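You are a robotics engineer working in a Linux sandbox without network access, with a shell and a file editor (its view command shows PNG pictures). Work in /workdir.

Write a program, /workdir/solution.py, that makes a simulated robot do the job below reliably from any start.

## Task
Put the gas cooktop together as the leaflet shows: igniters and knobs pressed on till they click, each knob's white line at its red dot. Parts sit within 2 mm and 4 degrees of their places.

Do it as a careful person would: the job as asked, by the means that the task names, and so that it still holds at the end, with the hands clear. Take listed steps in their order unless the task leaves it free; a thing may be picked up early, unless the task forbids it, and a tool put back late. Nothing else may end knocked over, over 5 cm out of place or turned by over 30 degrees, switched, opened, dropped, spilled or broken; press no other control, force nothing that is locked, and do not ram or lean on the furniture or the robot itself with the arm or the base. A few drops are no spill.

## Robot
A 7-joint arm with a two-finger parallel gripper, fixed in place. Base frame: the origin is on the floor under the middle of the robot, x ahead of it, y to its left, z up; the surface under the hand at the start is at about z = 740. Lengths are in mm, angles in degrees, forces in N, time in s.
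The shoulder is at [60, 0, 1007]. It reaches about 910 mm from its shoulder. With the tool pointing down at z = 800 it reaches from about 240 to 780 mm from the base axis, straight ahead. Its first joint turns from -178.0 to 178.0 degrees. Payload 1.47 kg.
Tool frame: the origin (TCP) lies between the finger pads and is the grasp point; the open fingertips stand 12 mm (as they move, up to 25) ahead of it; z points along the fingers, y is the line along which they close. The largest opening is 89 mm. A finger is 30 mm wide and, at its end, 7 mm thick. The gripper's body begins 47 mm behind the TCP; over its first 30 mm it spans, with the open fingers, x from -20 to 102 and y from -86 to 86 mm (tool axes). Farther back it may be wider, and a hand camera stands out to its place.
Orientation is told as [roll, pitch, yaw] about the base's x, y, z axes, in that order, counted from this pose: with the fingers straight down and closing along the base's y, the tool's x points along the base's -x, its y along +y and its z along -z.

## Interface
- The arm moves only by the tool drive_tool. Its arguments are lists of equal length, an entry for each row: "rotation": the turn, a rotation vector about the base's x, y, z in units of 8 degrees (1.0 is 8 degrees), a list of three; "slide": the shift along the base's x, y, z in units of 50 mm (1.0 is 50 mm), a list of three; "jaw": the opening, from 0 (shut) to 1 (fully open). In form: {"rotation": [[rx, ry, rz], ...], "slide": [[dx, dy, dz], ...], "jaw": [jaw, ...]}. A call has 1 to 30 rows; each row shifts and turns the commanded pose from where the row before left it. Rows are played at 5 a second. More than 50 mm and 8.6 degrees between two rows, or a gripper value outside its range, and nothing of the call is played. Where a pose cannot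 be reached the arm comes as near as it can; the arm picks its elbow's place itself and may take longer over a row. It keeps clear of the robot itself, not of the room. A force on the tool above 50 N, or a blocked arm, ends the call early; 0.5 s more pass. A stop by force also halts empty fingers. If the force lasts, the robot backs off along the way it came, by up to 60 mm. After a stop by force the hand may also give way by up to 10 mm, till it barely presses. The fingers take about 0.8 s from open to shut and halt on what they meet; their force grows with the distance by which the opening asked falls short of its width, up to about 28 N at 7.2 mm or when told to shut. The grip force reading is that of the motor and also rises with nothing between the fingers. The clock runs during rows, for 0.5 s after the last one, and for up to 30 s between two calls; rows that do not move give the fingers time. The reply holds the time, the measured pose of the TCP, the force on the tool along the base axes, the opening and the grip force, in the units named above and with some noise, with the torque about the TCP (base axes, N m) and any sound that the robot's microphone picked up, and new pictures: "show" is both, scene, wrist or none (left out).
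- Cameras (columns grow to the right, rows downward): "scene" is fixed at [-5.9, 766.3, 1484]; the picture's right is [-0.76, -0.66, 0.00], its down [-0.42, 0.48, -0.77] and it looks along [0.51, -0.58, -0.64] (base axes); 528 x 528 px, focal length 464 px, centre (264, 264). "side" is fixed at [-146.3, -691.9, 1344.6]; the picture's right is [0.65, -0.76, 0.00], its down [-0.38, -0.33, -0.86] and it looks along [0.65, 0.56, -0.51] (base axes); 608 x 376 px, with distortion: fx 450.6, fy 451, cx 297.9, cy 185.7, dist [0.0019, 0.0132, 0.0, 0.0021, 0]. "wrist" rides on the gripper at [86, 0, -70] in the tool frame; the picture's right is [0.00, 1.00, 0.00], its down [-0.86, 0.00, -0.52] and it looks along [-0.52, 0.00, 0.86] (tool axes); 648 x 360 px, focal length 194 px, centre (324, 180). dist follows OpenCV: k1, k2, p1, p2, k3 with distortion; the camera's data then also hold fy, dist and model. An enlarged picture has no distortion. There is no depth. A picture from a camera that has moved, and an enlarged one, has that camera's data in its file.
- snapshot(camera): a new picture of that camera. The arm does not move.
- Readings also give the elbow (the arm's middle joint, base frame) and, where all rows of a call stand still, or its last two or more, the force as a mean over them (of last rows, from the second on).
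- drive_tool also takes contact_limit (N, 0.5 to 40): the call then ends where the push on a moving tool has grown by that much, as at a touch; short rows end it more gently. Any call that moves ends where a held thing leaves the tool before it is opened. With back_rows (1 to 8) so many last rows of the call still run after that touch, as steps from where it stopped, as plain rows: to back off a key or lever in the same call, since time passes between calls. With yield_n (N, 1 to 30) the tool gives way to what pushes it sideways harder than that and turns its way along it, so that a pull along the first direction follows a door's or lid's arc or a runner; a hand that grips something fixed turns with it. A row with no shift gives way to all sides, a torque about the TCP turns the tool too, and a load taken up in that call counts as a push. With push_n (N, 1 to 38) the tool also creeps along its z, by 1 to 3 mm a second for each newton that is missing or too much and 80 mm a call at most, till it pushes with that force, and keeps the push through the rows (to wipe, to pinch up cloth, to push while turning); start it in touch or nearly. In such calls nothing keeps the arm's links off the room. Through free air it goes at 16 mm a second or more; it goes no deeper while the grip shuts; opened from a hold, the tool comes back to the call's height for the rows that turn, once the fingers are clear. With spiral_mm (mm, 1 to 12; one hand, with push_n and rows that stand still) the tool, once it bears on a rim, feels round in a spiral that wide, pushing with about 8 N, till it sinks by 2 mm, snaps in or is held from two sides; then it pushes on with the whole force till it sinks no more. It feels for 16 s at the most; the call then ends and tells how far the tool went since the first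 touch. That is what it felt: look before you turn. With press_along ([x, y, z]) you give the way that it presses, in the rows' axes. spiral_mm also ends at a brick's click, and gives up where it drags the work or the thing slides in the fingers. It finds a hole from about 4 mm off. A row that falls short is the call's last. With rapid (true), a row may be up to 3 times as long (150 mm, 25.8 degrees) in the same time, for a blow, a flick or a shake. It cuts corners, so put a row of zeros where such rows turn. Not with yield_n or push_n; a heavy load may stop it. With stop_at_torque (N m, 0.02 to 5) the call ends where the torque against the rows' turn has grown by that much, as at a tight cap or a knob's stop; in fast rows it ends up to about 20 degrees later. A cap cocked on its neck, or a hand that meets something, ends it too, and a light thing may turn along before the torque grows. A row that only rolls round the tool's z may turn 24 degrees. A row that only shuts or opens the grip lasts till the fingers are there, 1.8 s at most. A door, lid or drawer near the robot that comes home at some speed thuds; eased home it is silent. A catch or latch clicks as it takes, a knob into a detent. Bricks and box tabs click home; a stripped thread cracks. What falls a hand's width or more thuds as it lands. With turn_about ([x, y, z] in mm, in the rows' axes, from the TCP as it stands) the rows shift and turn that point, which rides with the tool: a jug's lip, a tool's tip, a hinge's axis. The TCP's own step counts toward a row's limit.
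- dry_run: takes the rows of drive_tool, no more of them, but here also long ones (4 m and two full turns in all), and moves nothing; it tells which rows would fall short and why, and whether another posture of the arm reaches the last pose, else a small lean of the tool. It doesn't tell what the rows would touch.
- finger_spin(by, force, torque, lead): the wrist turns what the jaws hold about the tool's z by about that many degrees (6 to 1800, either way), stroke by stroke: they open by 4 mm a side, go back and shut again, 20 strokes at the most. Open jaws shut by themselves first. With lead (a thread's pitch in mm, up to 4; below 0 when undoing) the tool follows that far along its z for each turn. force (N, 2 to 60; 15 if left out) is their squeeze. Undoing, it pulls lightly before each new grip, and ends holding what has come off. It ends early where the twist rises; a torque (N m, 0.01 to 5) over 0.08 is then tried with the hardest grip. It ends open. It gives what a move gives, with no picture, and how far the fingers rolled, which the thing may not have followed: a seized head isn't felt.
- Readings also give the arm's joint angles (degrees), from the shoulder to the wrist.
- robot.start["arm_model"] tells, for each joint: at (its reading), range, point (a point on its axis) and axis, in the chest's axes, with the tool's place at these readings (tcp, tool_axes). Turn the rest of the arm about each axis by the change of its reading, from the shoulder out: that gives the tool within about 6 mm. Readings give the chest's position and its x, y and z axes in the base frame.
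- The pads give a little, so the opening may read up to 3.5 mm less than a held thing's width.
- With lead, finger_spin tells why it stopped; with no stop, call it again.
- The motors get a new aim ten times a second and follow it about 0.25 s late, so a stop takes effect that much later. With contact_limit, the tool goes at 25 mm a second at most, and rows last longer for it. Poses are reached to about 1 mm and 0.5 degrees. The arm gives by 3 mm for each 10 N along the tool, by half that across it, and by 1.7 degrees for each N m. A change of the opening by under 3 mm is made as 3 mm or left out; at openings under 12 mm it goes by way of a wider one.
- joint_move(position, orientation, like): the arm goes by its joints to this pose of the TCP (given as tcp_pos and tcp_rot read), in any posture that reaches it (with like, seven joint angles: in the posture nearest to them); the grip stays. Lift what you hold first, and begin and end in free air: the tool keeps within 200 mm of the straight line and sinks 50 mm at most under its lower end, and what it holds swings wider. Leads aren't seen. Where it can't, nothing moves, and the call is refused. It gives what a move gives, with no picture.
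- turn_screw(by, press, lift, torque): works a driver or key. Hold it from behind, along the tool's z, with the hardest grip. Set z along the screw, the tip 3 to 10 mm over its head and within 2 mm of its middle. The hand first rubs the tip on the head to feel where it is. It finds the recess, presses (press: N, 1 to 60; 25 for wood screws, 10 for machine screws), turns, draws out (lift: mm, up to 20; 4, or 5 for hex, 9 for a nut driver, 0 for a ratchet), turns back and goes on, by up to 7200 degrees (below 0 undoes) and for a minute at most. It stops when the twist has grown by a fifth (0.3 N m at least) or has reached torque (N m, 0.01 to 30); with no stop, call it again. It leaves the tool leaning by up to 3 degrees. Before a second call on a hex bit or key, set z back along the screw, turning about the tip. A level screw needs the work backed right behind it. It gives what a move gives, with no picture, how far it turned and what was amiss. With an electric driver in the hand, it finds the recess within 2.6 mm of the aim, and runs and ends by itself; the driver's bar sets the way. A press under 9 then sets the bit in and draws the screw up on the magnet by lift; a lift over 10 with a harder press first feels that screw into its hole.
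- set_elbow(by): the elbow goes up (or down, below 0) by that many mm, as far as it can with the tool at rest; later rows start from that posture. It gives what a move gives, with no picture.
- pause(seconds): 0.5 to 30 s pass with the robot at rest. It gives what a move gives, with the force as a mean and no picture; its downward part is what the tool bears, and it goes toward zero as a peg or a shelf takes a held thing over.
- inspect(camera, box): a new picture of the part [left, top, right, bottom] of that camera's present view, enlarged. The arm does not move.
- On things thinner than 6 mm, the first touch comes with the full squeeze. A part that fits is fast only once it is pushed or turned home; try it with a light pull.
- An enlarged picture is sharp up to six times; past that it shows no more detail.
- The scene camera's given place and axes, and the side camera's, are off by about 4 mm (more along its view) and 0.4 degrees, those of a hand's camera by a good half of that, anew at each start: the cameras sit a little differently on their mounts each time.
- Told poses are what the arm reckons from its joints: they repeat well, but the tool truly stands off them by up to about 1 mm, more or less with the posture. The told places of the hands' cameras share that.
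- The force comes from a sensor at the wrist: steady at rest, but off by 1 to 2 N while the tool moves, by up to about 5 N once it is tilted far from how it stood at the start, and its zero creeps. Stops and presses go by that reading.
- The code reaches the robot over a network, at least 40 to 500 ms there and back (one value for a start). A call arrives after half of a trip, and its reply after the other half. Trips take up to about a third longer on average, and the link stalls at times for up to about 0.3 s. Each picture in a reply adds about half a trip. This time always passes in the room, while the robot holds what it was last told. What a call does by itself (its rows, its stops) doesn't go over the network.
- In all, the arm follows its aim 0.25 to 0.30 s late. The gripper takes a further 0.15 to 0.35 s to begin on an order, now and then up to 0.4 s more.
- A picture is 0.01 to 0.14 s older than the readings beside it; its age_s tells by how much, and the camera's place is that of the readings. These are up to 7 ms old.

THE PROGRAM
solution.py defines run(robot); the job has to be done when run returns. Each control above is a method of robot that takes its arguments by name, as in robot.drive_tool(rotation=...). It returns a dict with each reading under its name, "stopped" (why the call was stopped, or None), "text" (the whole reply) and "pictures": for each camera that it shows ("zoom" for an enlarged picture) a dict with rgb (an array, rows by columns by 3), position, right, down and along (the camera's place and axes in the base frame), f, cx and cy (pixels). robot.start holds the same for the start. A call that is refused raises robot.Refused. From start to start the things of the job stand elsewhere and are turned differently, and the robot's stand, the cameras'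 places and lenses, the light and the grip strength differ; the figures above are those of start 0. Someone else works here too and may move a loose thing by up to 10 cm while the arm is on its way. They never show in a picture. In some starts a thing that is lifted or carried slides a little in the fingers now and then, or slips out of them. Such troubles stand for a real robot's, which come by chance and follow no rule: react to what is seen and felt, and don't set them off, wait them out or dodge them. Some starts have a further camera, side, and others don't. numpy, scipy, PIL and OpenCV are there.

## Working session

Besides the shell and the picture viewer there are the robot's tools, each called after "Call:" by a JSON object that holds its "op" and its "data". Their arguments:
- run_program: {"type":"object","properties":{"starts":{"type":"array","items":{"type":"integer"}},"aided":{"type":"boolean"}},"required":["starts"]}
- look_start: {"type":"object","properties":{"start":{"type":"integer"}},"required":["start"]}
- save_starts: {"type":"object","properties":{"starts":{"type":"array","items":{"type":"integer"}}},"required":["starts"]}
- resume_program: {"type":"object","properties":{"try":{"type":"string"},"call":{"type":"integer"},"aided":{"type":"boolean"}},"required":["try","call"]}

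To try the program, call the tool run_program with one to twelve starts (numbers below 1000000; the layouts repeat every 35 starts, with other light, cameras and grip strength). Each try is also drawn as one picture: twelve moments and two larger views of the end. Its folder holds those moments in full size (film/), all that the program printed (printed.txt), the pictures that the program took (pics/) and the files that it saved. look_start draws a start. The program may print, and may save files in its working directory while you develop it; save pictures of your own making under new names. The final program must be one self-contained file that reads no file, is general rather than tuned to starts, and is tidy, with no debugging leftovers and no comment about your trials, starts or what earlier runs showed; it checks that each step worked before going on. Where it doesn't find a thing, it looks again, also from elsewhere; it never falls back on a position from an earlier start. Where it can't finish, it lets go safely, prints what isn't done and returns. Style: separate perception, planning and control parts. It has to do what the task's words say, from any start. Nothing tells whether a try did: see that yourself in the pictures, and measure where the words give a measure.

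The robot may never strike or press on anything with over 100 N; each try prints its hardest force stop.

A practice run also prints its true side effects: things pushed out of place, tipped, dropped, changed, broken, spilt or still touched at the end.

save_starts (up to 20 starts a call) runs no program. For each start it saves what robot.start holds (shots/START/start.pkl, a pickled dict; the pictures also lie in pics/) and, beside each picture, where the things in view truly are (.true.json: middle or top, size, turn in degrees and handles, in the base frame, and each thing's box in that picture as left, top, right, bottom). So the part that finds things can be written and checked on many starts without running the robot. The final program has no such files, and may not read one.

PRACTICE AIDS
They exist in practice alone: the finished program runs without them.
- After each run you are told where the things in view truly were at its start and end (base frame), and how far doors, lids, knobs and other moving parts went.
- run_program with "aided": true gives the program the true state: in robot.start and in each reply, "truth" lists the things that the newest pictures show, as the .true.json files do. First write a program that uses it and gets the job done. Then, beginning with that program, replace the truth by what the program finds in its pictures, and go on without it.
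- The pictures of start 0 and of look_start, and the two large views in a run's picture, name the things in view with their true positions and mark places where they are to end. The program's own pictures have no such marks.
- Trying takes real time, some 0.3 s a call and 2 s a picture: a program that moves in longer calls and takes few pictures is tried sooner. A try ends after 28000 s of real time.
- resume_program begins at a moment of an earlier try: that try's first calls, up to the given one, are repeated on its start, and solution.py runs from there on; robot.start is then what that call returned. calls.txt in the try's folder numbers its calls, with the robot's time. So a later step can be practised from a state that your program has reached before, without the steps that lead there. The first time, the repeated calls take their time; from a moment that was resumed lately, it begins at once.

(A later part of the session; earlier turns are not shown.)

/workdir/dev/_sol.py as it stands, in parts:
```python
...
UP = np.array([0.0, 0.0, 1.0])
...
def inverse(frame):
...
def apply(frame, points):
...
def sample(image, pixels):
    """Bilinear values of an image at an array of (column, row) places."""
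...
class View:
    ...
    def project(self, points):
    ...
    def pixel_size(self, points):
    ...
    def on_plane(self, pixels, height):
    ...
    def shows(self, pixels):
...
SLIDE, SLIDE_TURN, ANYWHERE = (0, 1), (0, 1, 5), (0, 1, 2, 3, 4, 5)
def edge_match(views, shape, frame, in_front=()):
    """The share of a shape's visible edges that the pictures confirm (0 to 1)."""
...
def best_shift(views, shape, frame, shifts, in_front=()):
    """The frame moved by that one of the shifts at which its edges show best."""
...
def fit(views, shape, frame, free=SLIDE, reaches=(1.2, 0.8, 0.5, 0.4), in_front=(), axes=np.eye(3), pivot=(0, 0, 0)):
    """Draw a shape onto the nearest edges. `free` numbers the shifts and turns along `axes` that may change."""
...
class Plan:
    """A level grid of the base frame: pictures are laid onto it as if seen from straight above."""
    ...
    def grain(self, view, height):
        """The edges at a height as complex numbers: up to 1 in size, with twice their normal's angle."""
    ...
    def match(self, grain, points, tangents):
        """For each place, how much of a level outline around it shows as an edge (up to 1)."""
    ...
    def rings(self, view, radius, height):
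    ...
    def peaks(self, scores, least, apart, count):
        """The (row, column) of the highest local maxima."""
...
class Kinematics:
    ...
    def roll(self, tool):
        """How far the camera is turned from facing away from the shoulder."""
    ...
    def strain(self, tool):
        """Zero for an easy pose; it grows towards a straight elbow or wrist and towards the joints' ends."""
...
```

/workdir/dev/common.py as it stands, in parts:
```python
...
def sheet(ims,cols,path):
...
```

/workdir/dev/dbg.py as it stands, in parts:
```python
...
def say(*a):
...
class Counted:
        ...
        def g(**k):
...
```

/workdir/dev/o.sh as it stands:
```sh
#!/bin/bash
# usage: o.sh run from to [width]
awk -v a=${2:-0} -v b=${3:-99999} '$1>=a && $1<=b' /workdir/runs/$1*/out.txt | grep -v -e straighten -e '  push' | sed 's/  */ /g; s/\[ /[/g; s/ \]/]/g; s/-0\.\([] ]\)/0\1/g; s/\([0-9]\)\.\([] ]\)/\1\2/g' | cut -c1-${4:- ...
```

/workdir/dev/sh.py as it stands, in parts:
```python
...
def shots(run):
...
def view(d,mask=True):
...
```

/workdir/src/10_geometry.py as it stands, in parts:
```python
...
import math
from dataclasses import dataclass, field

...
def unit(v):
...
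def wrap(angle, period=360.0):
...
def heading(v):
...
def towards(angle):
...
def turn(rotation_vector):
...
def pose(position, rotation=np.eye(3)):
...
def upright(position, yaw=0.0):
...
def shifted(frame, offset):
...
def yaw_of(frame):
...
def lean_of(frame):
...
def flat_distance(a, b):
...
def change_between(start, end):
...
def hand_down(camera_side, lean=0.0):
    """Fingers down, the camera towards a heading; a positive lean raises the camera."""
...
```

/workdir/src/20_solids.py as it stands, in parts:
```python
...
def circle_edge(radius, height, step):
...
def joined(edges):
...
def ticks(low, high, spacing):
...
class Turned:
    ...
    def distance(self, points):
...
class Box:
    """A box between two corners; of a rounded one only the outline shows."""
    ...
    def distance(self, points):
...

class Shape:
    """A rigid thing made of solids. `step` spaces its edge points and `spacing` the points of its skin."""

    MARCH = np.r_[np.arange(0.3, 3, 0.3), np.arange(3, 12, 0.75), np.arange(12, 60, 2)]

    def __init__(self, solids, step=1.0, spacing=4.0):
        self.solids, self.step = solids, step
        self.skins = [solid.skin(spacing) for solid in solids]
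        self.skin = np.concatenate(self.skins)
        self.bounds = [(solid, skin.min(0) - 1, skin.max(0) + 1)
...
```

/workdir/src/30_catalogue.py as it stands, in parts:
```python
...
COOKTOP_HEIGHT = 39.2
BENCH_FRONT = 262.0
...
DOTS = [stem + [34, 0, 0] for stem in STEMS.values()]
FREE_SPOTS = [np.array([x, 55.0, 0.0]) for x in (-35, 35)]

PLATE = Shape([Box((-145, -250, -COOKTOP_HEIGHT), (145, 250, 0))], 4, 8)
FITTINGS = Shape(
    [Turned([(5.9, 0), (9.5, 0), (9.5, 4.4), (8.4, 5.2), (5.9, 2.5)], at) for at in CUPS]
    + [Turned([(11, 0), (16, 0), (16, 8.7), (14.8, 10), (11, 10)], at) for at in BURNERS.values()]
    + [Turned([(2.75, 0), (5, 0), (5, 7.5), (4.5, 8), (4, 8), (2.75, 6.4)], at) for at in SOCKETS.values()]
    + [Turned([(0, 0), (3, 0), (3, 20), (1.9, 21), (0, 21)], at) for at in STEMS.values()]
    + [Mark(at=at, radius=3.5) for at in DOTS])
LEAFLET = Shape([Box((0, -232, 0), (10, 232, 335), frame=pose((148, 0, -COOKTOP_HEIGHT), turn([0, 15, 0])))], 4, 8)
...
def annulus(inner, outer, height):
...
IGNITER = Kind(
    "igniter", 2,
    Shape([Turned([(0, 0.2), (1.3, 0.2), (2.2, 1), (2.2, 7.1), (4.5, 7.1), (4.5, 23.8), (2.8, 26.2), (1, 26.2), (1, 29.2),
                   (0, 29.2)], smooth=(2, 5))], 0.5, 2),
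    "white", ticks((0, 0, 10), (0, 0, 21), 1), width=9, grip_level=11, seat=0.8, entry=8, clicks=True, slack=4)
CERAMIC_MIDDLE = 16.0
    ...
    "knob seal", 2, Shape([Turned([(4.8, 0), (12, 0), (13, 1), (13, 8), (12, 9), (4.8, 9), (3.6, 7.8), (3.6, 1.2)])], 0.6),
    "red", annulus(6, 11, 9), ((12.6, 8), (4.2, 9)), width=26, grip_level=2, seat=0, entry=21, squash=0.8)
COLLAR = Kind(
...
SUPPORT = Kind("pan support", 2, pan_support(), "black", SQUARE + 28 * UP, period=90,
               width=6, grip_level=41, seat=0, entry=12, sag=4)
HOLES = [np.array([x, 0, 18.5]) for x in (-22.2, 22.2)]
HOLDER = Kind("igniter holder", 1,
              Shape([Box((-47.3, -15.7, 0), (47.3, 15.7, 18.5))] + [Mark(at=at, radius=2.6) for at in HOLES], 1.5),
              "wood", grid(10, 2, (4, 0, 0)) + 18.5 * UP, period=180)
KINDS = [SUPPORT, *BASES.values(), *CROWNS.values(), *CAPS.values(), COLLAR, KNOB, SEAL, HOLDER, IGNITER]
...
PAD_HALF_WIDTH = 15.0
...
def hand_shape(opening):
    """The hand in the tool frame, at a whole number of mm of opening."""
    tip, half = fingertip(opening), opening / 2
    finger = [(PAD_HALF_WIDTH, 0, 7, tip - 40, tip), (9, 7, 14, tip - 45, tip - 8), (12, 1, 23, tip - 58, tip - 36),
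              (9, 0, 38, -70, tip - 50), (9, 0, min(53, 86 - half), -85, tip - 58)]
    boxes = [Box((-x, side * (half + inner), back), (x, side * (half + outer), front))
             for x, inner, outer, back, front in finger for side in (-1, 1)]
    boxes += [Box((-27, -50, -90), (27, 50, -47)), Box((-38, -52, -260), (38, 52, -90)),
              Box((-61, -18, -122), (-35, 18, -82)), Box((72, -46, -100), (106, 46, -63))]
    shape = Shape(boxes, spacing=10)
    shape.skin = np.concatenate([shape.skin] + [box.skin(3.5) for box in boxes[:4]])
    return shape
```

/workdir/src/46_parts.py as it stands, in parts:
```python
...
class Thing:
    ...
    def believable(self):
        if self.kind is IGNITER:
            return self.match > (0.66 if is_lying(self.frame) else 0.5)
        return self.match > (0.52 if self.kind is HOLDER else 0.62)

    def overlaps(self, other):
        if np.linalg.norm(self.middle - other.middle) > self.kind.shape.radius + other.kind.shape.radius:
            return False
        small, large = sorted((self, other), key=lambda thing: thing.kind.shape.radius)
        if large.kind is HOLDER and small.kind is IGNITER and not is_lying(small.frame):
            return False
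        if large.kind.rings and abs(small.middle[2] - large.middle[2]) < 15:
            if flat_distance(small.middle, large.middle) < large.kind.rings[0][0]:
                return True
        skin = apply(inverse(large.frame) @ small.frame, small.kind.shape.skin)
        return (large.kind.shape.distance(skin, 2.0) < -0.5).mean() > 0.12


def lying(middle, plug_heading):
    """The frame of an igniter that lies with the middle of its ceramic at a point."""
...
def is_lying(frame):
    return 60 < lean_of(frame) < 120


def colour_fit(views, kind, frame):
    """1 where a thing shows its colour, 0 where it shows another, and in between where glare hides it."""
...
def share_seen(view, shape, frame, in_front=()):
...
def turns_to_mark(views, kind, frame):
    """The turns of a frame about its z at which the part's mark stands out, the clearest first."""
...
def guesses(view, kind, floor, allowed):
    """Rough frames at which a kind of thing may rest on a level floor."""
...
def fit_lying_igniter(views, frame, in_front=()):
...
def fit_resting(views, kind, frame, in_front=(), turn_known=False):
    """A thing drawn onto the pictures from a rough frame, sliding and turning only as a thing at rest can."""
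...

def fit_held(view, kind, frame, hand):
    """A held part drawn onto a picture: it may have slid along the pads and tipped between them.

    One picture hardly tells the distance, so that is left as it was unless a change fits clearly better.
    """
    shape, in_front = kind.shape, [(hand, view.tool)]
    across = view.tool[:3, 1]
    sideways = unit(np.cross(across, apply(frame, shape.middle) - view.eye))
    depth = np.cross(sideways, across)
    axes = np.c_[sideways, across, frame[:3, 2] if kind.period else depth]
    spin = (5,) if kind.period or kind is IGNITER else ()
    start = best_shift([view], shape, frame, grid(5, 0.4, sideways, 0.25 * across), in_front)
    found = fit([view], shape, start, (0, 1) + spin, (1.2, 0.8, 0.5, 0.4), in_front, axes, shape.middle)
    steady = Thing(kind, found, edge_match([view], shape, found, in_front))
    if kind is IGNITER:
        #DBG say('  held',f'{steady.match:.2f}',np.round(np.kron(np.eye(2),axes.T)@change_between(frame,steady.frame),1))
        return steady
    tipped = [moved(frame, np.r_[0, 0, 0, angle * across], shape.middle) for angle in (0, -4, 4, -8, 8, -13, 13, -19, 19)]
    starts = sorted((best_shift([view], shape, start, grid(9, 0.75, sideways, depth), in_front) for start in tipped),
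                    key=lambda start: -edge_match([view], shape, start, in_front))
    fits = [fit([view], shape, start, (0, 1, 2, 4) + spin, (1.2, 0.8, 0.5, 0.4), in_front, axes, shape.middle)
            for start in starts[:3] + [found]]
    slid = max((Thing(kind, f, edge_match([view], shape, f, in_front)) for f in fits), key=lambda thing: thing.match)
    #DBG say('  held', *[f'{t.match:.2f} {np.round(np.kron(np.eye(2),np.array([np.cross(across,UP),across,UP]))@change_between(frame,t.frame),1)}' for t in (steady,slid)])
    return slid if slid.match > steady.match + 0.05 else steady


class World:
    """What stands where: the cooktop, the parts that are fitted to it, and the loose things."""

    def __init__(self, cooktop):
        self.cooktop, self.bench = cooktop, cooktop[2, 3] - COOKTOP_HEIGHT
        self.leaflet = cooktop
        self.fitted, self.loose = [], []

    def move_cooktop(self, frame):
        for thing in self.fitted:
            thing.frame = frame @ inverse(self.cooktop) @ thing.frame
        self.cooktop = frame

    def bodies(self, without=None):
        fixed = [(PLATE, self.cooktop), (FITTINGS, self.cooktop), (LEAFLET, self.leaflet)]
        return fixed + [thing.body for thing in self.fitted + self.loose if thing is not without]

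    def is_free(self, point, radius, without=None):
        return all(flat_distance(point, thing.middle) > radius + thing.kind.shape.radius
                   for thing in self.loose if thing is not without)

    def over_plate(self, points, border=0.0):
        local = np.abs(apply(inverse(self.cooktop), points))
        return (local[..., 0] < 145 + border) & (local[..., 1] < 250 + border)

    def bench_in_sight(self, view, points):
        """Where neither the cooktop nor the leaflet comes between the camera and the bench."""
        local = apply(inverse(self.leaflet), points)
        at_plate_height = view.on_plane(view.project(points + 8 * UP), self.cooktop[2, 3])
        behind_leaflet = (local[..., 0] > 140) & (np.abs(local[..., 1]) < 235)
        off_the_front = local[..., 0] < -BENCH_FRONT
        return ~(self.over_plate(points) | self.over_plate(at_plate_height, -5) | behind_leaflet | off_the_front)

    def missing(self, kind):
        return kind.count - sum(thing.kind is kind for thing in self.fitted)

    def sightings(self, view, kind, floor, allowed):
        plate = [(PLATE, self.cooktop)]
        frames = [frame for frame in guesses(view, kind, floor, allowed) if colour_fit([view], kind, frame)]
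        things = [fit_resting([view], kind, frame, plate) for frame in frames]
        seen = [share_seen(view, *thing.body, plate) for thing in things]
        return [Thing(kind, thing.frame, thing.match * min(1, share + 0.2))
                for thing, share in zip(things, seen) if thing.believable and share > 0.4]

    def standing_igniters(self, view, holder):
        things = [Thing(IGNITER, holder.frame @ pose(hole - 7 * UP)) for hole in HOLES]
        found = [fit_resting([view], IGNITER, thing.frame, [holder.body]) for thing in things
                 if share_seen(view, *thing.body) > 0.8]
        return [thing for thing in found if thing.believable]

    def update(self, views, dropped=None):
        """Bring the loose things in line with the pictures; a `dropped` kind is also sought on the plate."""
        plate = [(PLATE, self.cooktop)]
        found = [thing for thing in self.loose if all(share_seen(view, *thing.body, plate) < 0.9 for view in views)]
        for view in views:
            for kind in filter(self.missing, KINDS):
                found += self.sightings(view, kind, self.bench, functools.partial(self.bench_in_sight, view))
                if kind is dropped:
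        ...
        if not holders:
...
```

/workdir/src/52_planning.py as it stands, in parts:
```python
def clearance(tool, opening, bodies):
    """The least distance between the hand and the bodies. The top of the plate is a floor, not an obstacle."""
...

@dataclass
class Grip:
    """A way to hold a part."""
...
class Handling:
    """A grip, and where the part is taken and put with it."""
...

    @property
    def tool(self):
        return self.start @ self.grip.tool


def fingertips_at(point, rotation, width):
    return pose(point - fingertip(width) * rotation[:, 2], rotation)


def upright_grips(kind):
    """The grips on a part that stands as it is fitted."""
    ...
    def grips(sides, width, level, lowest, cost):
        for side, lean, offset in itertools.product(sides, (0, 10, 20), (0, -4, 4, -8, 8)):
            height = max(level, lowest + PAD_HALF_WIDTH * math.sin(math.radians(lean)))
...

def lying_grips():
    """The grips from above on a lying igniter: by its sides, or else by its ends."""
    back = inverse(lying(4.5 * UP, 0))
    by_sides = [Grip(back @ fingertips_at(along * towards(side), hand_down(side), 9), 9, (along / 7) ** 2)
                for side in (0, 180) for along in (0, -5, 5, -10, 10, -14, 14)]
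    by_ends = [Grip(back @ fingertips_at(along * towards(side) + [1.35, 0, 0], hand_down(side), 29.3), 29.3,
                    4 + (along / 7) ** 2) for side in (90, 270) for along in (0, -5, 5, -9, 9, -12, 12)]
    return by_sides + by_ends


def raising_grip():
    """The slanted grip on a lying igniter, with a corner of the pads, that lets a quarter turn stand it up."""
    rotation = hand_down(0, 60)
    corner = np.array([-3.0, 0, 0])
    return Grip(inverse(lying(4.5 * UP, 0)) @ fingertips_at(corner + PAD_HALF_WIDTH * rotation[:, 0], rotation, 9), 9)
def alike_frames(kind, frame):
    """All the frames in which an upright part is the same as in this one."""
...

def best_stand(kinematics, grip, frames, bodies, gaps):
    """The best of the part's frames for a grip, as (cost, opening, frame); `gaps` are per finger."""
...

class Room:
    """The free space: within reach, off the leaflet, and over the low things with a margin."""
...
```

Call:
{"op": "run_program", "data": {"starts": [4,0]}}

```text
start 4: the program ran to its end; ended at 220 s after 131 calls; force stops 0; side effects: none; picture: runs/017_start4/film.png
truly, at the start (base frame, mm): large burner base middle [75.0, 602.0, 749.0], turned -57.0 degrees; large burner crown middle [-101.0, 642.0, 749.0], turned 93.0 degrees; large burner cap middle [-28.0, 542.0, 747.0], turned 66.0 degrees; pan support middle [177.0, 798.0, 766.0], turned 82.0 degrees; knob seal middle [290.0, 210.0, 744.0], turned -45.0 degrees; knob collar middle [349.0, 179.0, 745.0], turned -75.0 degrees; small burner base middle [483.0, 82.0, 749.0], turned -121.0 degrees; small burner crown middle [529.0, -50.0, 749.0], turned 156.0 degrees; small burner cap middle [592.0, 148.0, 747.0], turned 143.0 degrees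; pan support middle [780.0, 329.0, 766.0], turned 50.0 degrees; knob seal middle [245.0, 316.0, 744.0], turned -46.0 degrees; knob collar middle [601.0, -9.0, 745.0], turned 161.0 degrees; igniter middle [125.0, 351.0, 744.0], turned 102.0 degrees; burner knob middle [43.0, 475.0, 753.0], turned -58.0 degrees; igniter middle [234.0, 276.0, 744.0], turned -64.0 degrees; burner knob middle [70.0, 409.0, 753.0], turned 95.0 degrees
truly, at the end (base frame, mm): large burner base middle [75.0, 602.0, 749.0], turned -57.0 degrees; large burner crown middle [-101.0, 642.0, 749.0], turned 93.0 degrees; large burner cap middle [-28.0, 542.0, 747.0], turned 66.0 degrees; pan support middle [177.0, 798.0, 766.0], turned 82.0 degrees; knob seal middle [324.0, 268.0, 744.0], turned -41.0 degrees; knob collar middle [349.0, 179.0, 745.0], turned -75.0 degrees; small burner base middle [483.0, 82.0, 749.0], turned -121.0 degrees; small burner crown middle [529.0, -50.0, 749.0], turned 156.0 degrees; small burner cap middle [592.0, 148.0, 747.0], turned 143.0 degrees; pan support middle [780.0, 329.0, 766.0], turned 50.0 degrees; knob seal middle [468.0, 252.0, 783.0], turned -23.0 degrees; knob collar middle [601.0, -9.0, 745.0], turned 161.0 degrees; igniter middle [125.0, 351.0, 744.0], turned 102.0 degrees; burner knob middle [43.0, 475.0, 753.0], turned -58.0 degrees; igniter middle [234.0, 276.0, 744.0], turned -64.0 degrees; burner knob middle [70.0, 409.0, 753.0], turned 95.0 degrees

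start 0: the program ran to its end; ended at 324 s after 159 calls; force stops 0; side effects: none; picture: runs/017_start0/film.png
truly, at the start (base frame, mm): large burner base middle [473.0, 380.0, 749.0], turned -119.0 degrees; large burner crown middle [464.0, 528.0, 749.0], turned -164.0 degrees; large burner cap middle [361.0, 513.0, 747.0], turned -141.0 degrees; pan support middle [701.0, 439.0, 766.0], turned -6.0 degrees; knob seal middle [388.0, -149.0, 744.0], turned 103.0 degrees; knob collar middle [380.0, 6.0, 745.0], turned 168.0 degrees; small burner base middle [483.0, -366.0, 749.0], turned 165.0 degrees; small burner crown middle [596.0, -382.0, 749.0], turned -91.0 degrees; small burner cap middle [382.0, -449.0, 747.0], turned 179.0 degrees; pan support middle [783.0, -391.0, 766.0], turned -47.0 degrees; knob seal middle [392.0, 196.0, 744.0], turned -81.0 degrees; knob collar middle [369.0, -253.0, 745.0], turned 128.0 degrees; igniter middle [331.0, 174.0, 744.0], turned -79.0 degrees; burner knob middle [353.0, 377.0, 753.0], turned 28.0 degrees; igniter middle [396.0, 107.0, 744.0], turned 97.0 degrees; burner knob middle [386.0, 266.0, 753.0], turned 172.0 degrees
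truly, at the end (base frame, mm): large burner base middle [473.0, 380.0, 749.0], turned -119.0 degrees; large burner crown middle [464.0, 528.0, 749.0], turned -164.0 degrees; large burner cap middle [361.0, 513.0, 747.0], turned -141.0 degrees; pan support middle [701.0, 439.0, 766.0], turned -6.0 degrees; knob seal middle [510.0, -153.0, 783.0], turned 104.0 degrees; knob collar middle [380.0, 6.0, 745.0], turned 168.0 degrees; small burner base middle [483.0, -366.0, 749.0], turned 165.0 degrees; small burner crown middle [596.0, -382.0, 749.0], turned -91.0 degrees; small burner cap middle [382.0, -449.0, 747.0], turned 179.0 degrees; pan support middle [783.0, -391.0, 766.0], turned -47.0 degrees; knob seal middle [630.0, -153.0, 783.0], turned -130.0 degrees; knob collar middle [369.0, -253.0, 745.0], turned 128.0 degrees; igniter middle [331.0, 174.0, 744.0], turned -79.0 degrees; burner knob middle [353.0, 377.0, 753.0], turned 28.0 degrees; burner knob middle [386.0, 266.0, 753.0], turned 172.0 degrees; gas cooktop middle [570.0, 42.0, 770.0], turned -90.0 degrees
```

```bash
cd /workdir && for s in 4 0; do echo "== $s"; dev/o.sh 017_start$s 52 999 130; done; cd dev; python sh.py 017_start0 | tr '|' '\n' | grep 'run<' | tr '\n' '|'; python sh.py 017_start4 | tr '|' '\n' | grep 'run<' | tr '\n' '|'
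```

```text
== 4
 71 take knob seal [289.6 210.4 743.8] m 0.91 cost 0.4 open 38 w 26 grip [0 0 27.5] lean 0 roll -2 1
 76 again 0.0 [2.2 -0.8 0]
 76 SETBACK it has been moved
 81 take knob seal [244.1 316.9 743.8] m 0.85 cost 1.2 open 34 w 26 grip [0 0 27.5] lean 0 roll -40 3
 84 again 0.88 [0.2 -0.7 0]
 87 down False [0.2 -0.5 0.1] [0 0.3 0]
 90 ask 25.4 25.9 2.1
 93 ask 25 25.6 2.3
 96 ask 24.6 25.6 3.3
 99 ask 24.2 25.6 6.7
102 ask 23.6 25.6 7.5
105 ask 23 25.6 9.6
108 ask 22 25.3 14.1
111 ask 23 25.6 10.1
111 shut 25.6 10.1 [0.2 0.2 0]
117 cooktop 0.87 1079 [0.21 0.52 -0.14 0.08]
118 held 0.86 [-0.3 0 -0.3 0 0 0] 0.87 [0.9 0 -1.5 0 -1.2 0]
119 lag [0.13 -0.41]
120 put True [0.3 -0.3 18.8 -0.1 -0.1 0.1] [-0.4 0 0.1]
121 rub 1.8 [-0.3 0.1] -1.0 [2.4 -0.9 2]
122 rub 1.8 [0.6 -0.8] -2.9 [-2.8 0.9 0.6]
124 put True [-0.1 -0.6 12.8 -0.1 -0.1 0.1] [-0.1 0.3 0.4]
125 rub 2.6 [0.2 1.3] -1.5 [3 -0.3 0.6]
127 put True [0.9 0 -1.9 -0.1 -0.1 0.1] [-0.2 0.4 0.7]
131 check 0.85 [-0.9 -1.2 0]
== 0
 71 take knob seal [392.6 197 744.9] m 0.93 cost 0.1 open 38 w 26 grip [0 0 27.5] lean 0 roll -1 -5
 75 again 0.81 [0.1 -0.1 0]
 78 down False [-0.1 0.4 0.5] [-0.1 0 0.2]
 81 ask 25.4 26.0 1.0
 84 ask 25 25.6 2.2
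 87 ask 24.6 25.6 2.4
 90 ask 24.2 25.6 3.0
 93 ask 23.6 25.6 5.3
 96 ask 23 25.6 7.9
 99 ask 22 25.6 10.0
102 ask 24.2 25.6 3.7
102 shut 25.6 3.7 [0.1 0.1 0.2]
107 cooktop 0.87 1553 [-1.12 -0.04 -0.6 0.03]
108 held 0.85 [-0.1 -0.1 -0.1 0 0 0] 0.85 [1 0 -1.3 0 -0.5 0]
109 lag [-0.1 0.54]
110 put True [0 0 -0.1 0 0.2 0.1] [0 0.1 0.8]
114 check 0.89 [-0.6 0 0]
117 take knob seal [389 -148.9 744.9] m 0.91 cost 0.1 open 38 w 26 grip [0 0 27.5] lean 0 roll 4 -1
120 again 0.85 [0.3 0.1 0]
123 down False [0 0.1 1.4] [0.2 0 0.1]
126 ask 25.4 25.6 1.1
129 ask 25 25.6 0.1
132 ask 24.6 25.6 1.9
135 ask 24.2 25.2 2.3
138 ask 23.6 25.2 5.4
141 ask 23 25.2 5.5
144 ask 22 24.8 9.8
147 ask 23 25.2 6.2
147 shut 25.2 6.2 [0.2 0 0.3]
151 cooktop 0.92 1279 [0.2 0.22 0.39 0.11]
152 held 0.84 [0.2 -0.1 0.1 0 0 0] 0.86 [1.4 0 -1.2 0 -0.5 0]
153 lag [-0.92 -0.07]
155 put True [0.2 -0.5 0.2 0.1 0.1 -0.2] [-0.3 0.2 0.6]
159 check 0.89 [-0.2 -0.2 0]
 56 run<<module> | 64 run<<module> | 67 run<<module> | 56 run<<module> | 65 run<<module> |
```

```bash
cd /workdir/dev && python sh.py 017_start0 56 56r 64 67
```

```text
(no output)
```

View /tmp/a.png

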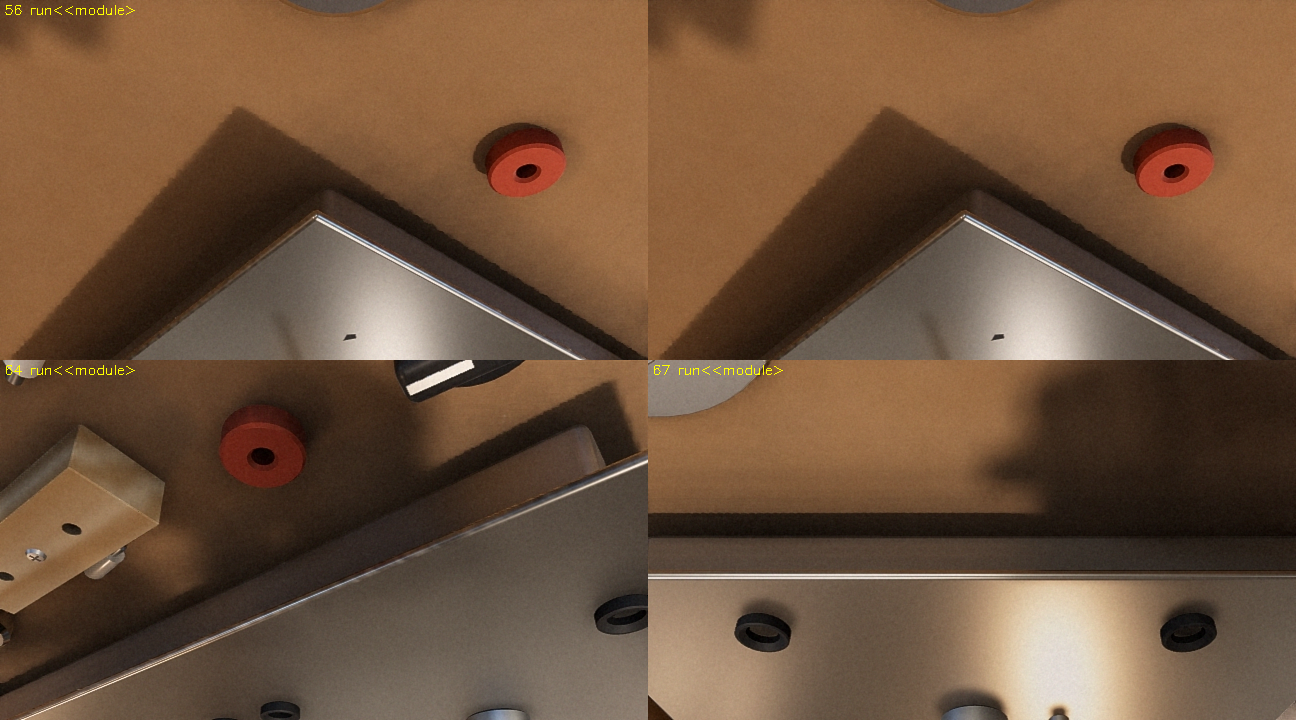

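```bash
cd /workdir/dev && cat > t.py <<'E'
from sh import *
S_=shots('017_start0'); C=S_[75]['cooktop']; B=inverse(C)
def at(c,px,z): v=view(S_[c]); return apply(B,v.on_plane(np.array(px,float),C[2,3]+z)), apply(B,v.eye)
for c,px,z in ((56,(340,191),-39.2),(56,(500,285),-39.2),(64,(570,67),-39.2),(64,(300,192),-39.2),(64,(596,72),-39.2),(67,(100,177),-39.2),(67,(500,177),-39.2),(67,(300,218),0),(67,(300,212),-2),(67,(300,212),-4),(56,(317,218),0)): print(c,px,*at(c,px,z))
ims=[]
for c,(x,y) in ((56,(320,205)),(64,(585,95)),(67,(400,200))):
    v=view(S_[c]); im=(np.clip(v.rgb*1.0,0,1)**0.6*255).astype('u1')[y-45:y+45,x-55:x+55]; ims.append(cv2.resize(im,None,fx=4,fy=4,interpolation=cv2.INTER_CUBIC))
sheet(ims,3,'/tmp/a.png')
E
python t.py
```

```text
56 (340, 191) [-127.28 -227.25  -39.2 ] [-250.54 -340.52  110.63]
56 (500, 285) [-127.62 -125.    -39.2 ] [-250.54 -340.52  110.63]
64 (570, 67) [-124.66  231.22  -39.2 ] [-270.95  250.07  100.11]
64 (300, 192) [-125.92  127.01  -39.2 ] [-270.95  250.07  100.11]
64 (596, 72) [-117.9   236.88  -39.2 ] [-270.95  250.07  100.11]
67 (100, 177) [-88.07 231.41 -39.2 ] [ -1.28 400.11 119.72]
67 (500, 177) [ 67.92 231.23 -39.2 ] [ -1.28 400.11 119.72]
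67 (300, 218) [ -8.59 254.16   0.  ] [ -1.28 400.11 119.72]
67 (300, 212) [ -8.61 254.74  -2.  ] [ -1.28 400.11 119.72]
67 (300, 212) [ -8.73 252.35  -4.  ] [ -1.28 400.11 119.72]
56 (317, 218) [-146.26 -254.2     0.  ] [-250.54 -340.52  110.63]
```

View /tmp/a.png

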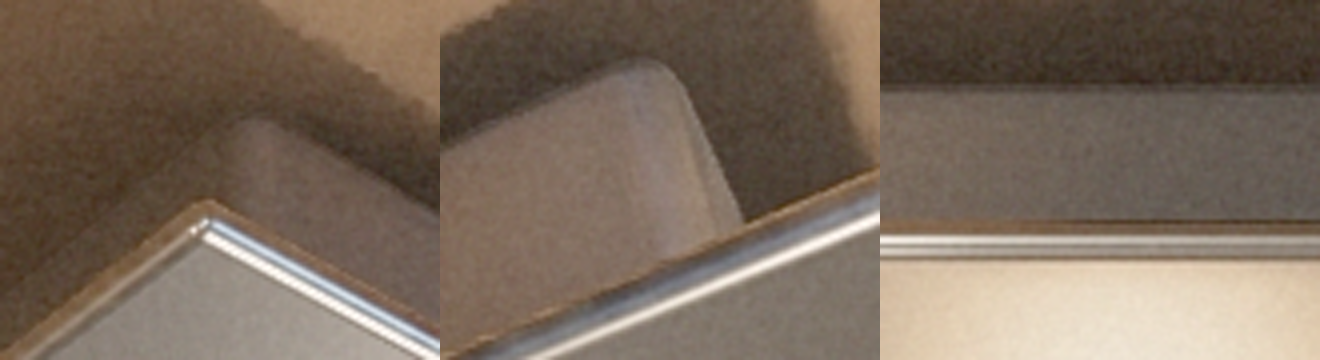

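```bash
cd /workdir/dev && cat > t.py <<'E'
from sh import *
for run in ('015_start0','015_start4','016_start7'):
  S_=shots(run); out={0:[],1:[],2:[]}
  for c,d in S_.items():
    if d['cooktop'] is None or not d['tag'].startswith(('view_from','zoom_on<take')): continue
    v=view(d); C=d['cooktop']; e=apply(inverse(C),v.eye)
    for k,(n,t,h) in enumerate((((-1,0,0),(0,1,0),145),((0,1,0),(1,0,0),252),((0,-1,0),(1,0,0),252))):
        n=np.array(n);t=np.array(t)
        if e@n>h+15: continue
        offs=np.arange(-8,8.01,0.25); al=np.arange(-120,121,2.)
        P=apply(C,(h+offs)[:,None,None]*n+al[None,:,None]*t-1*UP); px=v.project(P); ok=v.shows(px).all(0)
        if ok.sum()<15: continue
        col=sample(v.rgb,px[:,ok]).mean(1); r=col[:,0]/col[:,2]; g=np.gradient(r); out[k].append(round(h+offs[g.argmax()],1))
  print(run,out)
E
python t.py
```

```text
015_start0 {0: [np.float64(144.0), np.float64(144.2), np.float64(144.8), np.float64(144.5), np.float64(145.0), np.float64(144.8), np.float64(145.0), np.float64(145.0), np.float64(144.5), np.float64(145.0), np.float64(144.5)], 1: [np.float64(254.8), np.float64(255.0), np.float64(255.0), np.float64(255.8), np.float64(255.0), np.float64(254.8), np.float64(255.2), np.float64(255.0)], 2: []}
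015_start4 {0: [np.float64(145.2)], 1: [np.float64(255.0), np.float64(255.2), np.float64(254.8), np.float64(255.0), np.float64(254.8), np.float64(254.8), np.float64(254.5)], 2: []}
016_start7 {0: [], 1: [], 2: []}
```

```bash
cd /workdir && cp -r src /tmp/src_bak_017 && grep -n "250\b" src/*.py | head -20; grep -n "REFUSED" src/*.py; cat dev/load.py; cat dev/m1.py | head -30
```

```text
src/30_catalogue.py:18:PLATE = Shape([Box((-145, -250, -COOKTOP_HEIGHT), (145, 250, 0))], 4, 8)
src/46_parts.py:209:        return (local[..., 0] < 145 + border) & (local[..., 1] < 250 + border)
src/52_planning.py:125:        self.corners = [apply(world.cooktop, (x, y, 0)) for x in (-100, -20) for y in (-370, -250, 0, 250, 370)]
src/70_job.py:110:                view = self.view_from_above(point, 330 if kind is SUPPORT else 250, 1.8 if kind is SUPPORT else 2, attempt)
src/60_arm.py:136:            #DBG say('    REFUSED',self.joints,like,target[:3,3])
import glob,sys,types
def load(upto='99'):
    src=''.join(open(f).read() for f in sorted(glob.glob('/workdir/src/*.py')) if f.split('/')[-1][:2]<=upto)
    open('/workdir/dev/_sol.py','w').write(src)
    import importlib
    if '_sol' in sys.modules: return importlib.reload(sys.modules['_sol'])
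    return importlib.import_module('_sol')
from sh import *
from data import rundata
from multiprocessing import Pool
def work(p):
    i=int(p.split('start')[1]); out=[]
    if '013' in p:
        S_=shots('013'); V=[view(S_[c]) for c in S_ if 20<c<246]; C=S_[44]['cooktop']
    else: V,C=rundata(p); V=V[4:]
    pl=[(PLATE,C)]
    for t in truth(i):
        k=KN[t['name']]
        if not k.mark: continue
        F=upright([*t['centre'][:2],C[2,3]-40],t['yaw']+90); es=[]
        for v in V:
            if share_seen(v,k.shape,F,pl)<0.8 or v.pixel_size(F[:3,3])>1.3: continue
            th=fit_resting([v],k,F@upright((0,0,0),77),pl); es.append(round(wrap(yaw_of(th.frame)-yaw_of(F))))
        out.append(f"{k.name[:1]}{k.name[-4:]} {es}")
    return f'{i} '+' '.join(out).replace(', ',',')
if __name__=='__main__':
  with Pool(2) as P:
    for r in P.imap(work,sorted(glob.glob('/workdir/runs/009*')+glob.glob('/workdir/runs/010*')+glob.glob('/workdir/runs/013*'))): print(r)
```

```bash
cd /workdir && python - <<'E'
def sub(p, pairs):
    s=open(p).read()
    for a,b in pairs:
        assert s.count(a)==1,(p,a,s.count(a))
        s=s.replace(a,b)
    open(p,'w').write(s)

sub('src/10_geometry.py',[("from dataclasses import dataclass, field","from dataclasses import dataclass")])
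sub('src/20_solids.py',[('''class Shape:
''','''class Wire:
    """Bare circles, given as (radius, height): the outline of a round thing whose turn is not known."""

    def __init__(self, rings):
        self.outline = joined([circle_edge(radius, height, 1) for radius, height in rings])

    def edges(self, eye):
        return self.outline


class Shape:
''')])
sub('src/30_catalogue.py',[
('''FREE_SPOTS = [np.array([x, 55.0, 0.0]) for x in (-35, 35)]

PLATE = Shape([Box((-145, -250, -COOKTOP_HEIGHT), (145, 250, 0))], 4, 8)
''','''FREE_SPOTS = [np.array([x, y, 0.0]) for x, y in ((-35, 55), (0, 48), (35, 55))]

PLATE_HALF, PLATE_THICKNESS, OVERHANG = np.array([145.0, 255.0]), 4.0, 18.0
PLATE = Shape([Box((*-PLATE_HALF, -PLATE_THICKNESS), (*PLATE_HALF, 0)),
               Box((*(OVERHANG - PLATE_HALF), -COOKTOP_HEIGHT), (*(PLATE_HALF - OVERHANG), -PLATE_THICKNESS))], 4, 8)
'''),
("entry=21, squash=0.8)","entry=21, squash=2)"),
("for box in boxes[:4]]","for box in boxes[:6]]"),
])

s=open('src/46_parts.py').read()
head=s[:s.index('class World:')]
head=head.replace('''def fit_held(''','''TILTS = [turn(angle * towards(side)) for angle, count in ((0, 1), (13, 6), (26, 10), (39, 12), (52, 12))
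         for side in np.arange(count) * 360 / count]


def tilted_guesses(view, kind, point):
    """Rough frames of a round part that may lie aslant, with its middle near a point and about as high."""
    step = max(float(view.pixel_size(point)), kind.rings[0][0] / 22)
    plan = Plan([view], point[2], step, lambda places: np.linalg.norm(places - point, axis=-1) < 110)
    grain, (points, tangents) = plan.grain(view, point[2]), Wire(kind.rings).outline
    frames, scores = [pose(point, rotation) @ pose(-kind.shape.middle) for rotation in TILTS], []
    for frame in frames:
        here, ahead = (view.on_plane(view.project(apply(frame, p)), point[2]) for p in (points, points + 0.1 * tangents))
        scores.append(plan.match(grain, here - point, ahead - here))
    scores = np.array(scores)
    return [shifted(frames[tilt], np.r_[plan.places[cell] - point[:2], 0])
            for cell in plan.peaks(scores.max(0), 0.25, 5, 5) for tilt in np.argsort(-scores[(slice(None), *cell)])[:3]]


def triangulate(views, shape, middle, frame):
    """A frame guessed in the first of two views, slid along its line of sight and drawn onto both."""
    ray = unit(apply(frame, middle) - views[0].eye)
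    frame = best_shift(views[1:], shape, frame, ticks(-25 * ray, 25 * ray, 1))
    return fit(views, shape, frame, ANYWHERE, (4, 3, 2, 1.2), pivot=middle)


def fit_aslant(views, kind, frame, in_front, turn_known=False):
    """A thing drawn onto two pictures, at whatever height and slant."""
    starts = turns_to_mark(views, kind, frame) if kind.mark and not turn_known else [frame]
    fits = [fit(views, kind.shape, start, ANYWHERE, (2, 1.2, 0.8, 0.5), in_front, pivot=kind.shape.middle)
            for start in starts]
    return max((Thing(kind, f, edge_match(views, kind.shape, f, in_front) * colour_fit(views, kind, f)) for f in fits),
               key=lambda thing: thing.match)


def is_at(thing, goal):
    """Whether a thing stands in a frame, as nearly as pictures can tell."""
    off, period = inverse(goal) @ thing.frame, thing.kind.period
    return (np.hypot(*off[:2, 3]) < 2.2 and abs(off[2, 3]) < 2.2 and lean_of(off) < 4
            and (not period or abs(wrap(yaw_of(off), period)) < 3))


def fit_held(''')
open('src/46_parts.py','w').write(head.rstrip('\n')+'\n\n\n')
open('src/48_world.py','w').write('''class World:
    """What stands where: the cooktop, the parts that are fitted to it, and the loose things."""

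    def __init__(self, cooktop):
        self.cooktop, self.bench = cooktop, cooktop[2, 3] - COOKTOP_HEIGHT
        self.leaflet = cooktop
        self.fitted, self.loose = [], []

    def move_cooktop(self, frame):
        for thing in self.fitted:
            thing.frame = frame @ inverse(self.cooktop) @ thing.frame
        self.cooktop = frame

    def bodies(self, without=None):
        fixed = [(LEAFLET, self.leaflet), (PLATE, self.cooktop), (FITTINGS, self.cooktop)]
        return fixed + [thing.body for thing in self.fitted + self.loose if thing is not without]

    def screens(self, thing):
        """The bodies that may hide some of a thing."""
        near = [other.body for other in self.fitted + self.loose if other is not thing
                and flat_distance(other.middle, thing.middle) < other.kind.shape.radius + thing.kind.shape.radius + 30]
        return [(PLATE, self.cooktop), (FITTINGS, self.cooktop)] + near

    def gaps(self, points, without=None):
        """How far each point is from the nearest other thing, up to 10 mm."""
        gaps = [shape.distance(apply(inverse(frame), points), 10.0) for shape, frame in self.bodies(without)]
        return np.min(gaps, 0)

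    def beyond_plate(self, points):
        """How far points lie outside the plate's outline, seen from above."""
        return (np.abs(apply(inverse(self.cooktop), points))[..., :2] - PLATE_HALF).max(-1)

    def away_from_plate(self, point):
        """The way out from under the nearest edge of the plate, the leaflet's side apart."""
        x, y, _ = apply(inverse(self.cooktop), point)
        way = (-1, 0, 0) if -x - PLATE_HALF[0] > abs(y) - PLATE_HALF[1] else (0, np.sign(y), 0)
        return self.cooktop[:3, :3] @ way

    def floor_under(self, point):
        on_plate = self.beyond_plate(point) < 0 and point[2] > self.cooktop[2, 3] - 10
        return self.cooktop[2, 3] if on_plate else self.bench

    def bench_in_sight(self, view, points):
        """Where neither the cooktop nor the leaflet comes between the camera and the bench."""
        local = apply(inverse(self.leaflet), points)
        at_plate_height = view.on_plane(view.project(points + 8 * UP), self.cooktop[2, 3])
        covered = (self.beyond_plate(points) < -OVERHANG) | (self.beyond_plate(at_plate_height) < -5)
        behind_leaflet = (local[..., 0] > 140) & (np.abs(local[..., 1]) < 235)
        return ~(covered | behind_leaflet | (local[..., 0] < -BENCH_FRONT))

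    def missing(self, kind):
        return kind.count - sum(thing.kind is kind for thing in self.fitted)

    def sightings(self, view, kind, floor, allowed):
        plate = [(PLATE, self.cooktop)]
        frames = [frame for frame in guesses(view, kind, floor, allowed) if colour_fit([view], kind, frame)]
        things = [fit_resting([view], kind, frame, plate) for frame in frames]
        seen = [share_seen(view, *thing.body, plate) for thing in things]
        return [Thing(kind, thing.frame, thing.match * min(1, share + 0.2))
                for thing, share in zip(things, seen) if thing.believable and share > 0.4]

    def on_bench(self, view, kind):
        return self.sightings(view, kind, self.bench, functools.partial(self.bench_in_sight, view))

    def on_plate(self, view, kind):
        return self.sightings(view, kind, self.cooktop[2, 3], lambda points: self.beyond_plate(points) < 0)

    def standing_igniters(self, view, holder):
        things = [Thing(IGNITER, holder.frame @ pose(hole - 7 * UP)) for hole in HOLES]
        found = [fit_resting([view], IGNITER, thing.frame, [holder.body]) for thing in things
                 if share_seen(view, *thing.body) > 0.8]
        return [thing for thing in found if thing.believable]

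    def update(self, views):
        """Bring the loose things on the bench in line with the pictures."""
        plate = [(PLATE, self.cooktop)]
        found = [thing for thing in self.loose if self.floor_under(thing.middle) > self.bench
                 or all(share_seen(view, *thing.body, plate) < 0.9 for view in views)]
        for view, kind in itertools.product(views, filter(self.missing, KINDS)):
            found += self.on_bench(view, kind)
        holders = sorted((thing for thing in found if thing.kind is HOLDER), key=lambda thing: -thing.match)
        if not holders:
            holders = [thing for thing in self.loose if thing.kind is HOLDER]
        found = [thing for thing in found if thing.kind is not HOLDER] + holders[:1]
        if holders and self.missing(IGNITER):
            found += [thing for view in views for thing in self.standing_igniters(view, holders[0])]
        self.loose = []
        for thing in sorted(found, key=lambda thing: -thing.evidence):
            if not any(thing.overlaps(other) for other in self.loose):
                self.loose.append(thing)

    def could_rest(self, thing):
        """Whether a thing neither floats nor lies inside another."""
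        points = apply(thing.frame, thing.kind.shape.skin)
        gaps = np.minimum(self.gaps(points), points[:, 2] - self.bench)
        twins = [other for other in self.fitted + self.loose
                 if other.kind is thing.kind and np.linalg.norm(other.middle - thing.middle) < 7]
        return gaps.min() < 4 and (gaps < -2.5).mean() < 0.05 and not twins

    def levelled(self, views, thing):
        """The thing as lying flat on its floor, unless it fits clearly better as it is."""
        kind, middle = thing.kind, thing.middle
        base = np.r_[middle[:2], self.floor_under(middle)]
        if is_lying(thing.frame) and kind is IGNITER:
            frame = lying(np.r_[apply(thing.frame, CERAMIC_MIDDLE * UP)[:2], base[2] + 4.5], heading(-thing.frame[:3, 2]))
        else:
            frame = upright(base, yaw_of(thing.frame))
        flat = fit_resting(views, kind, frame, self.screens(thing), turn_known=True)
        return flat if flat.match > thing.match - 0.04 else thing

    def stray_guesses(self, views, kind, point):
        """The likeliest frames of a part that may have come to rest on other things."""
        outline, middle, frames = Wire(kind.rings) if kind.rings else kind.shape, kind.shape.middle, []
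        for pair, floor in itertools.product((views, views[::-1]), self.bench + np.array([4, 22, 44, 60])):
            if kind.rings:
                rough = tilted_guesses(pair[0], kind, np.r_[point[:2], floor + middle[2]])
            else:
                rough = guesses(pair[0], kind, floor, lambda places: np.linalg.norm(places - point, axis=-1) < 120)
            rough = [frame for frame in rough if colour_fit(pair[:1], kind, frame)]
            if kind is IGNITER:
                rough = [fit_lying_igniter(pair[:1], frame) for frame in rough[:4]]
            frames += [triangulate(pair, outline, middle, frame) for frame in rough]
        distinct = []
        for frame in sorted(frames, key=lambda f: -edge_match(views, outline, f)):
            if all(np.linalg.norm(apply(frame, middle) - apply(other, middle)) > 3 or frame[:3, 2] @ other[:3, 2] < 0.995
                   for other in distinct):
                distinct.append(frame)
        return distinct[:10]

    def find_stray(self, views, kind, point, likely=()):
        """A part that lies near a point and is not yet known, from two views; or None."""

        def best_of(frames, turn_known):
            things = [fit_aslant(views, kind, frame, self.screens(Thing(kind, frame)), turn_known) for frame in frames]
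            #DBG say('   stray',[(np.round(apply(inverse(self.cooktop),t.middle)).tolist(),round(lean_of(t.frame)),round(t.match,2),bool(self.could_rest(t))) for t in sorted(things,key=lambda t:-t.match)[:3]])
            things = [thing for thing in things if thing.match > 0.5 and self.could_rest(thing)]
            return max(things, key=lambda thing: thing.match, default=None)

        flat = [thing.frame for view in views for thing in self.on_bench(view, kind) + self.on_plate(view, kind)]
        found = [best_of([*likely, *flat], True)]
        if found[0] is None or found[0].match < 0.75:
            found.append(best_of(self.stray_guesses(views, kind, point), False))
        thing = max(filter(None, found), key=lambda thing: thing.match, default=None)
        return thing and self.levelled(views, thing)


''')

s=open('src/52_planning.py').read()
a=s.index('def clearance'); b=s.index('@dataclass\nclass Grip')
s=s[:a]+s[b:]
a=s.index('def lying_grips'); b=s.index('def raising_grip')
s=s[:a]+'''def lying_grips():
    """The grips from above on a lying igniter: by its sides, by its ends, or askew, so that the pads turn it."""
    frame, grips = lying(4.5 * UP, 0), []
    skin = apply(frame, IGNITER.shape.skin)
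    for side, along, lean in itertools.product(range(0, 360, 15), (0, -5, 5, -10, 10, -13, 13), (0, 8)):
        across, askew = towards(side + 90), abs(wrap(side, 180))
        low, high = (skin @ across).min(), (skin @ across).max()
        point = along * towards(side) + (low + high) / 2 * across + PAD_HALF_WIDTH * math.sin(math.radians(lean)) * UP
        cost = np.interp(askew, (0, 60, 90), (0, 8, 4)) + (along / 7) ** 2 * (1 + askew / 45) + lean
        grips.append(Grip(inverse(frame) @ fingertips_at(point, hand_down(side, lean), high - low), high - low, cost))
    return grips


'''+s[b:]
a=s.index('def best_stand'); b=s.index('class Room')
s=s[:a]+'''class Planner:
    """Chooses grips and places. It shuns the poses of the tool at which something went wrong."""

    def __init__(self, kinematics, world):
        self.kinematics, self.world, self.shunned = kinematics, world, []

    def clearance(self, tool, opening, without):
        """The least distance between the hand and the things. The bench and the plate's top may be touched."""
        skin = apply(tool, hand_shape(round(opening)).skin)
        least = 10.0 if skin[:, 2].min() > self.world.bench - 1 else 0.0
        for shape, frame in self.world.bodies(without):
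            points = apply(inverse(frame), skin)
            near = np.linalg.norm(points - shape.middle, axis=1) < shape.radius + least
            if shape is PLATE:
                near &= points[:, 2] < -1
            if near.any():
                least = min(least, shape.distance(points[near], least).min())
        return least

    def dislike(self, tool):
        changes = [change_between(tool, other) for other in self.shunned]
        return 5 * sum(np.linalg.norm(c[:3]) < 15 and np.linalg.norm(c[3:]) < 25 for c in changes)

    def stand(self, grip, frames, gaps, without=None):
        """The best of the part's frames for a grip, as (cost, opening, frame); `gaps` are per finger."""
        kinematics, best = self.kinematics, (np.inf, None, None)
        for frame in sorted(frames, key=lambda f: abs(kinematics.roll(f @ grip.tool))):
            tool = frame @ grip.tool
            roll_cost = (kinematics.roll(tool) / 150) ** 2
            if roll_cost >= best[0]:
                break
            room, opening = max((min(gap, self.clearance(tool, grip.width + 2 * gap, without)), grip.width + 2 * gap)
                                for gap in gaps)
            cost = roll_cost + self.dislike(tool) + (3 / room - 3 / max(gaps)) * 4 if room > 0.9 else np.inf
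            if cost < best[0]:
                cost += max(kinematics.strain(tool), kinematics.strain(shifted(tool, 70 * UP)))
            if cost < best[0]:
                best = cost, opening, frame
        return best

    def handling(self, thing, grips, goals):
        """The easiest way to take a thing and put it in one of the goals, or None."""
        best, least = None, np.inf
        starts = [thing.frame] if thing.lies else alike_frames(thing.kind, thing.frame)
        for grip in sorted(grips, key=lambda g: g.cost):
            if grip.cost >= least:
                break
            take_cost, opening, start = self.stand(grip, starts, (6, 4, 2.5, 1.6), thing)
            if grip.cost + take_cost >= least:
                continue
            put_cost, _, goal = self.stand(grip, goals, (3,), thing)
            if grip.cost + put_cost + take_cost < least:
                least = grip.cost + put_cost + take_cost
                best = Handling(grip, opening, start, goal, least)
        return best

    def fitting(self, thing, goal):
        """How to bring a part straight to its place, or None."""
        if thing.lies and self.world.floor_under(thing.middle) == self.world.bench:
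            return None
        grips = [raising_grip()] if thing.lies else upright_grips(thing.kind)
        return self.handling(thing, grips, alike_frames(thing.kind, goal))

    def parking_places(self, kind, without=None):
        """Frames in which a part may be set down clear of everything else."""
        world = self.world
        if kind is SUPPORT:
            sides = itertools.product(range(-120, 260, 20), (-430, -390, 390, 430))
            places = [upright(apply(world.cooktop, (x, y, -COOKTOP_HEIGHT)), yaw_of(world.cooktop)) for x, y in sides]
        else:
            places = [world.cooktop @ pose(spot) for spot in FREE_SPOTS]
        disc = annulus(0, kind.shape.skin[:, :2].max() * (1.3 if kind is SUPPORT else 1) + 12 * (kind is IGNITER), 3)
        free = [place for place in places if world.gaps(apply(place, disc), without).min() > 2.5]
        if kind is IGNITER:
            return [place @ lying(4.5 * UP, side) for place in free[:1] for side in (-90, 90)]
        return [place @ upright((0, 0, 0), yaw) for place in free[:3] for yaw in range(0, 360, 30)]

    def parking(self, thing):
        """How to bring a part to a free place, where it can be gripped anew; or None."""
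        grips = lying_grips() if thing.lies else upright_grips(thing.kind)
        return self.handling(thing, grips, self.parking_places(thing.kind, thing))

    def way_out(self, tool, skin, back):
        """Poses that bring the points that ride with the tool out from under the plate's edge."""
        world, points = self.world, apply(tool, skin)
        headroom = world.cooktop[2, 3] - PLATE_THICKNESS - points[:, 2]
        under = (world.beyond_plate(points) < 4) & (headroom > 0)
        if not under.any():
            return []
        raised = shifted(tool, np.clip(headroom[under].min() - 3, 1.5, 20) * back)
        depth = 4 - world.beyond_plate(apply(raised, skin[under])).min()
        return [raised, shifted(raised, max(depth, 0) * world.away_from_plate(points[under].mean(0)))]


'''+s[b:]
s=s.replace('''        return self.start @ self.grip.tool
''','''        return self.start @ self.grip.tool

    @property
    def back(self):
        """The way by which the hand comes in: along its fingers, unless they lie nearly level."""
        return -self.tool[:3, 2] if lean_of(self.tool) > 128 else UP
''')
s=s.replace("for side, lean, offset in itertools.product(sides, (0, 10, 20), (0, -4, 4, -8, 8)):","for side, lean, offset in itertools.product(sides, (0, 10, 20), (0, -4, 4, -8, 8, -12)):")
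open('src/52_planning.py','w').write(s)
sub('src/46_parts.py',[('''    @property
    def evidence(self):''','''    @property
    def lies(self):
        """Whether it is an igniter on its side."""
        return self.kind is IGNITER and is_lying(self.frame)

    @property
    def evidence(self):'''),
("(0.66 if is_lying(self.frame) else 0.5)","(0.66 if self.lies else 0.5)"),
("small.kind is IGNITER and not is_lying(small.frame)","small.kind is IGNITER and not small.lies"),
("return 60 < lean_of(frame) < 120","return 45 < lean_of(frame) < 135")])
sub('src/48_world.py',[("if is_lying(thing.frame) and kind is IGNITER:","if thing.lies:")])
E
```

```text
(no output)
```

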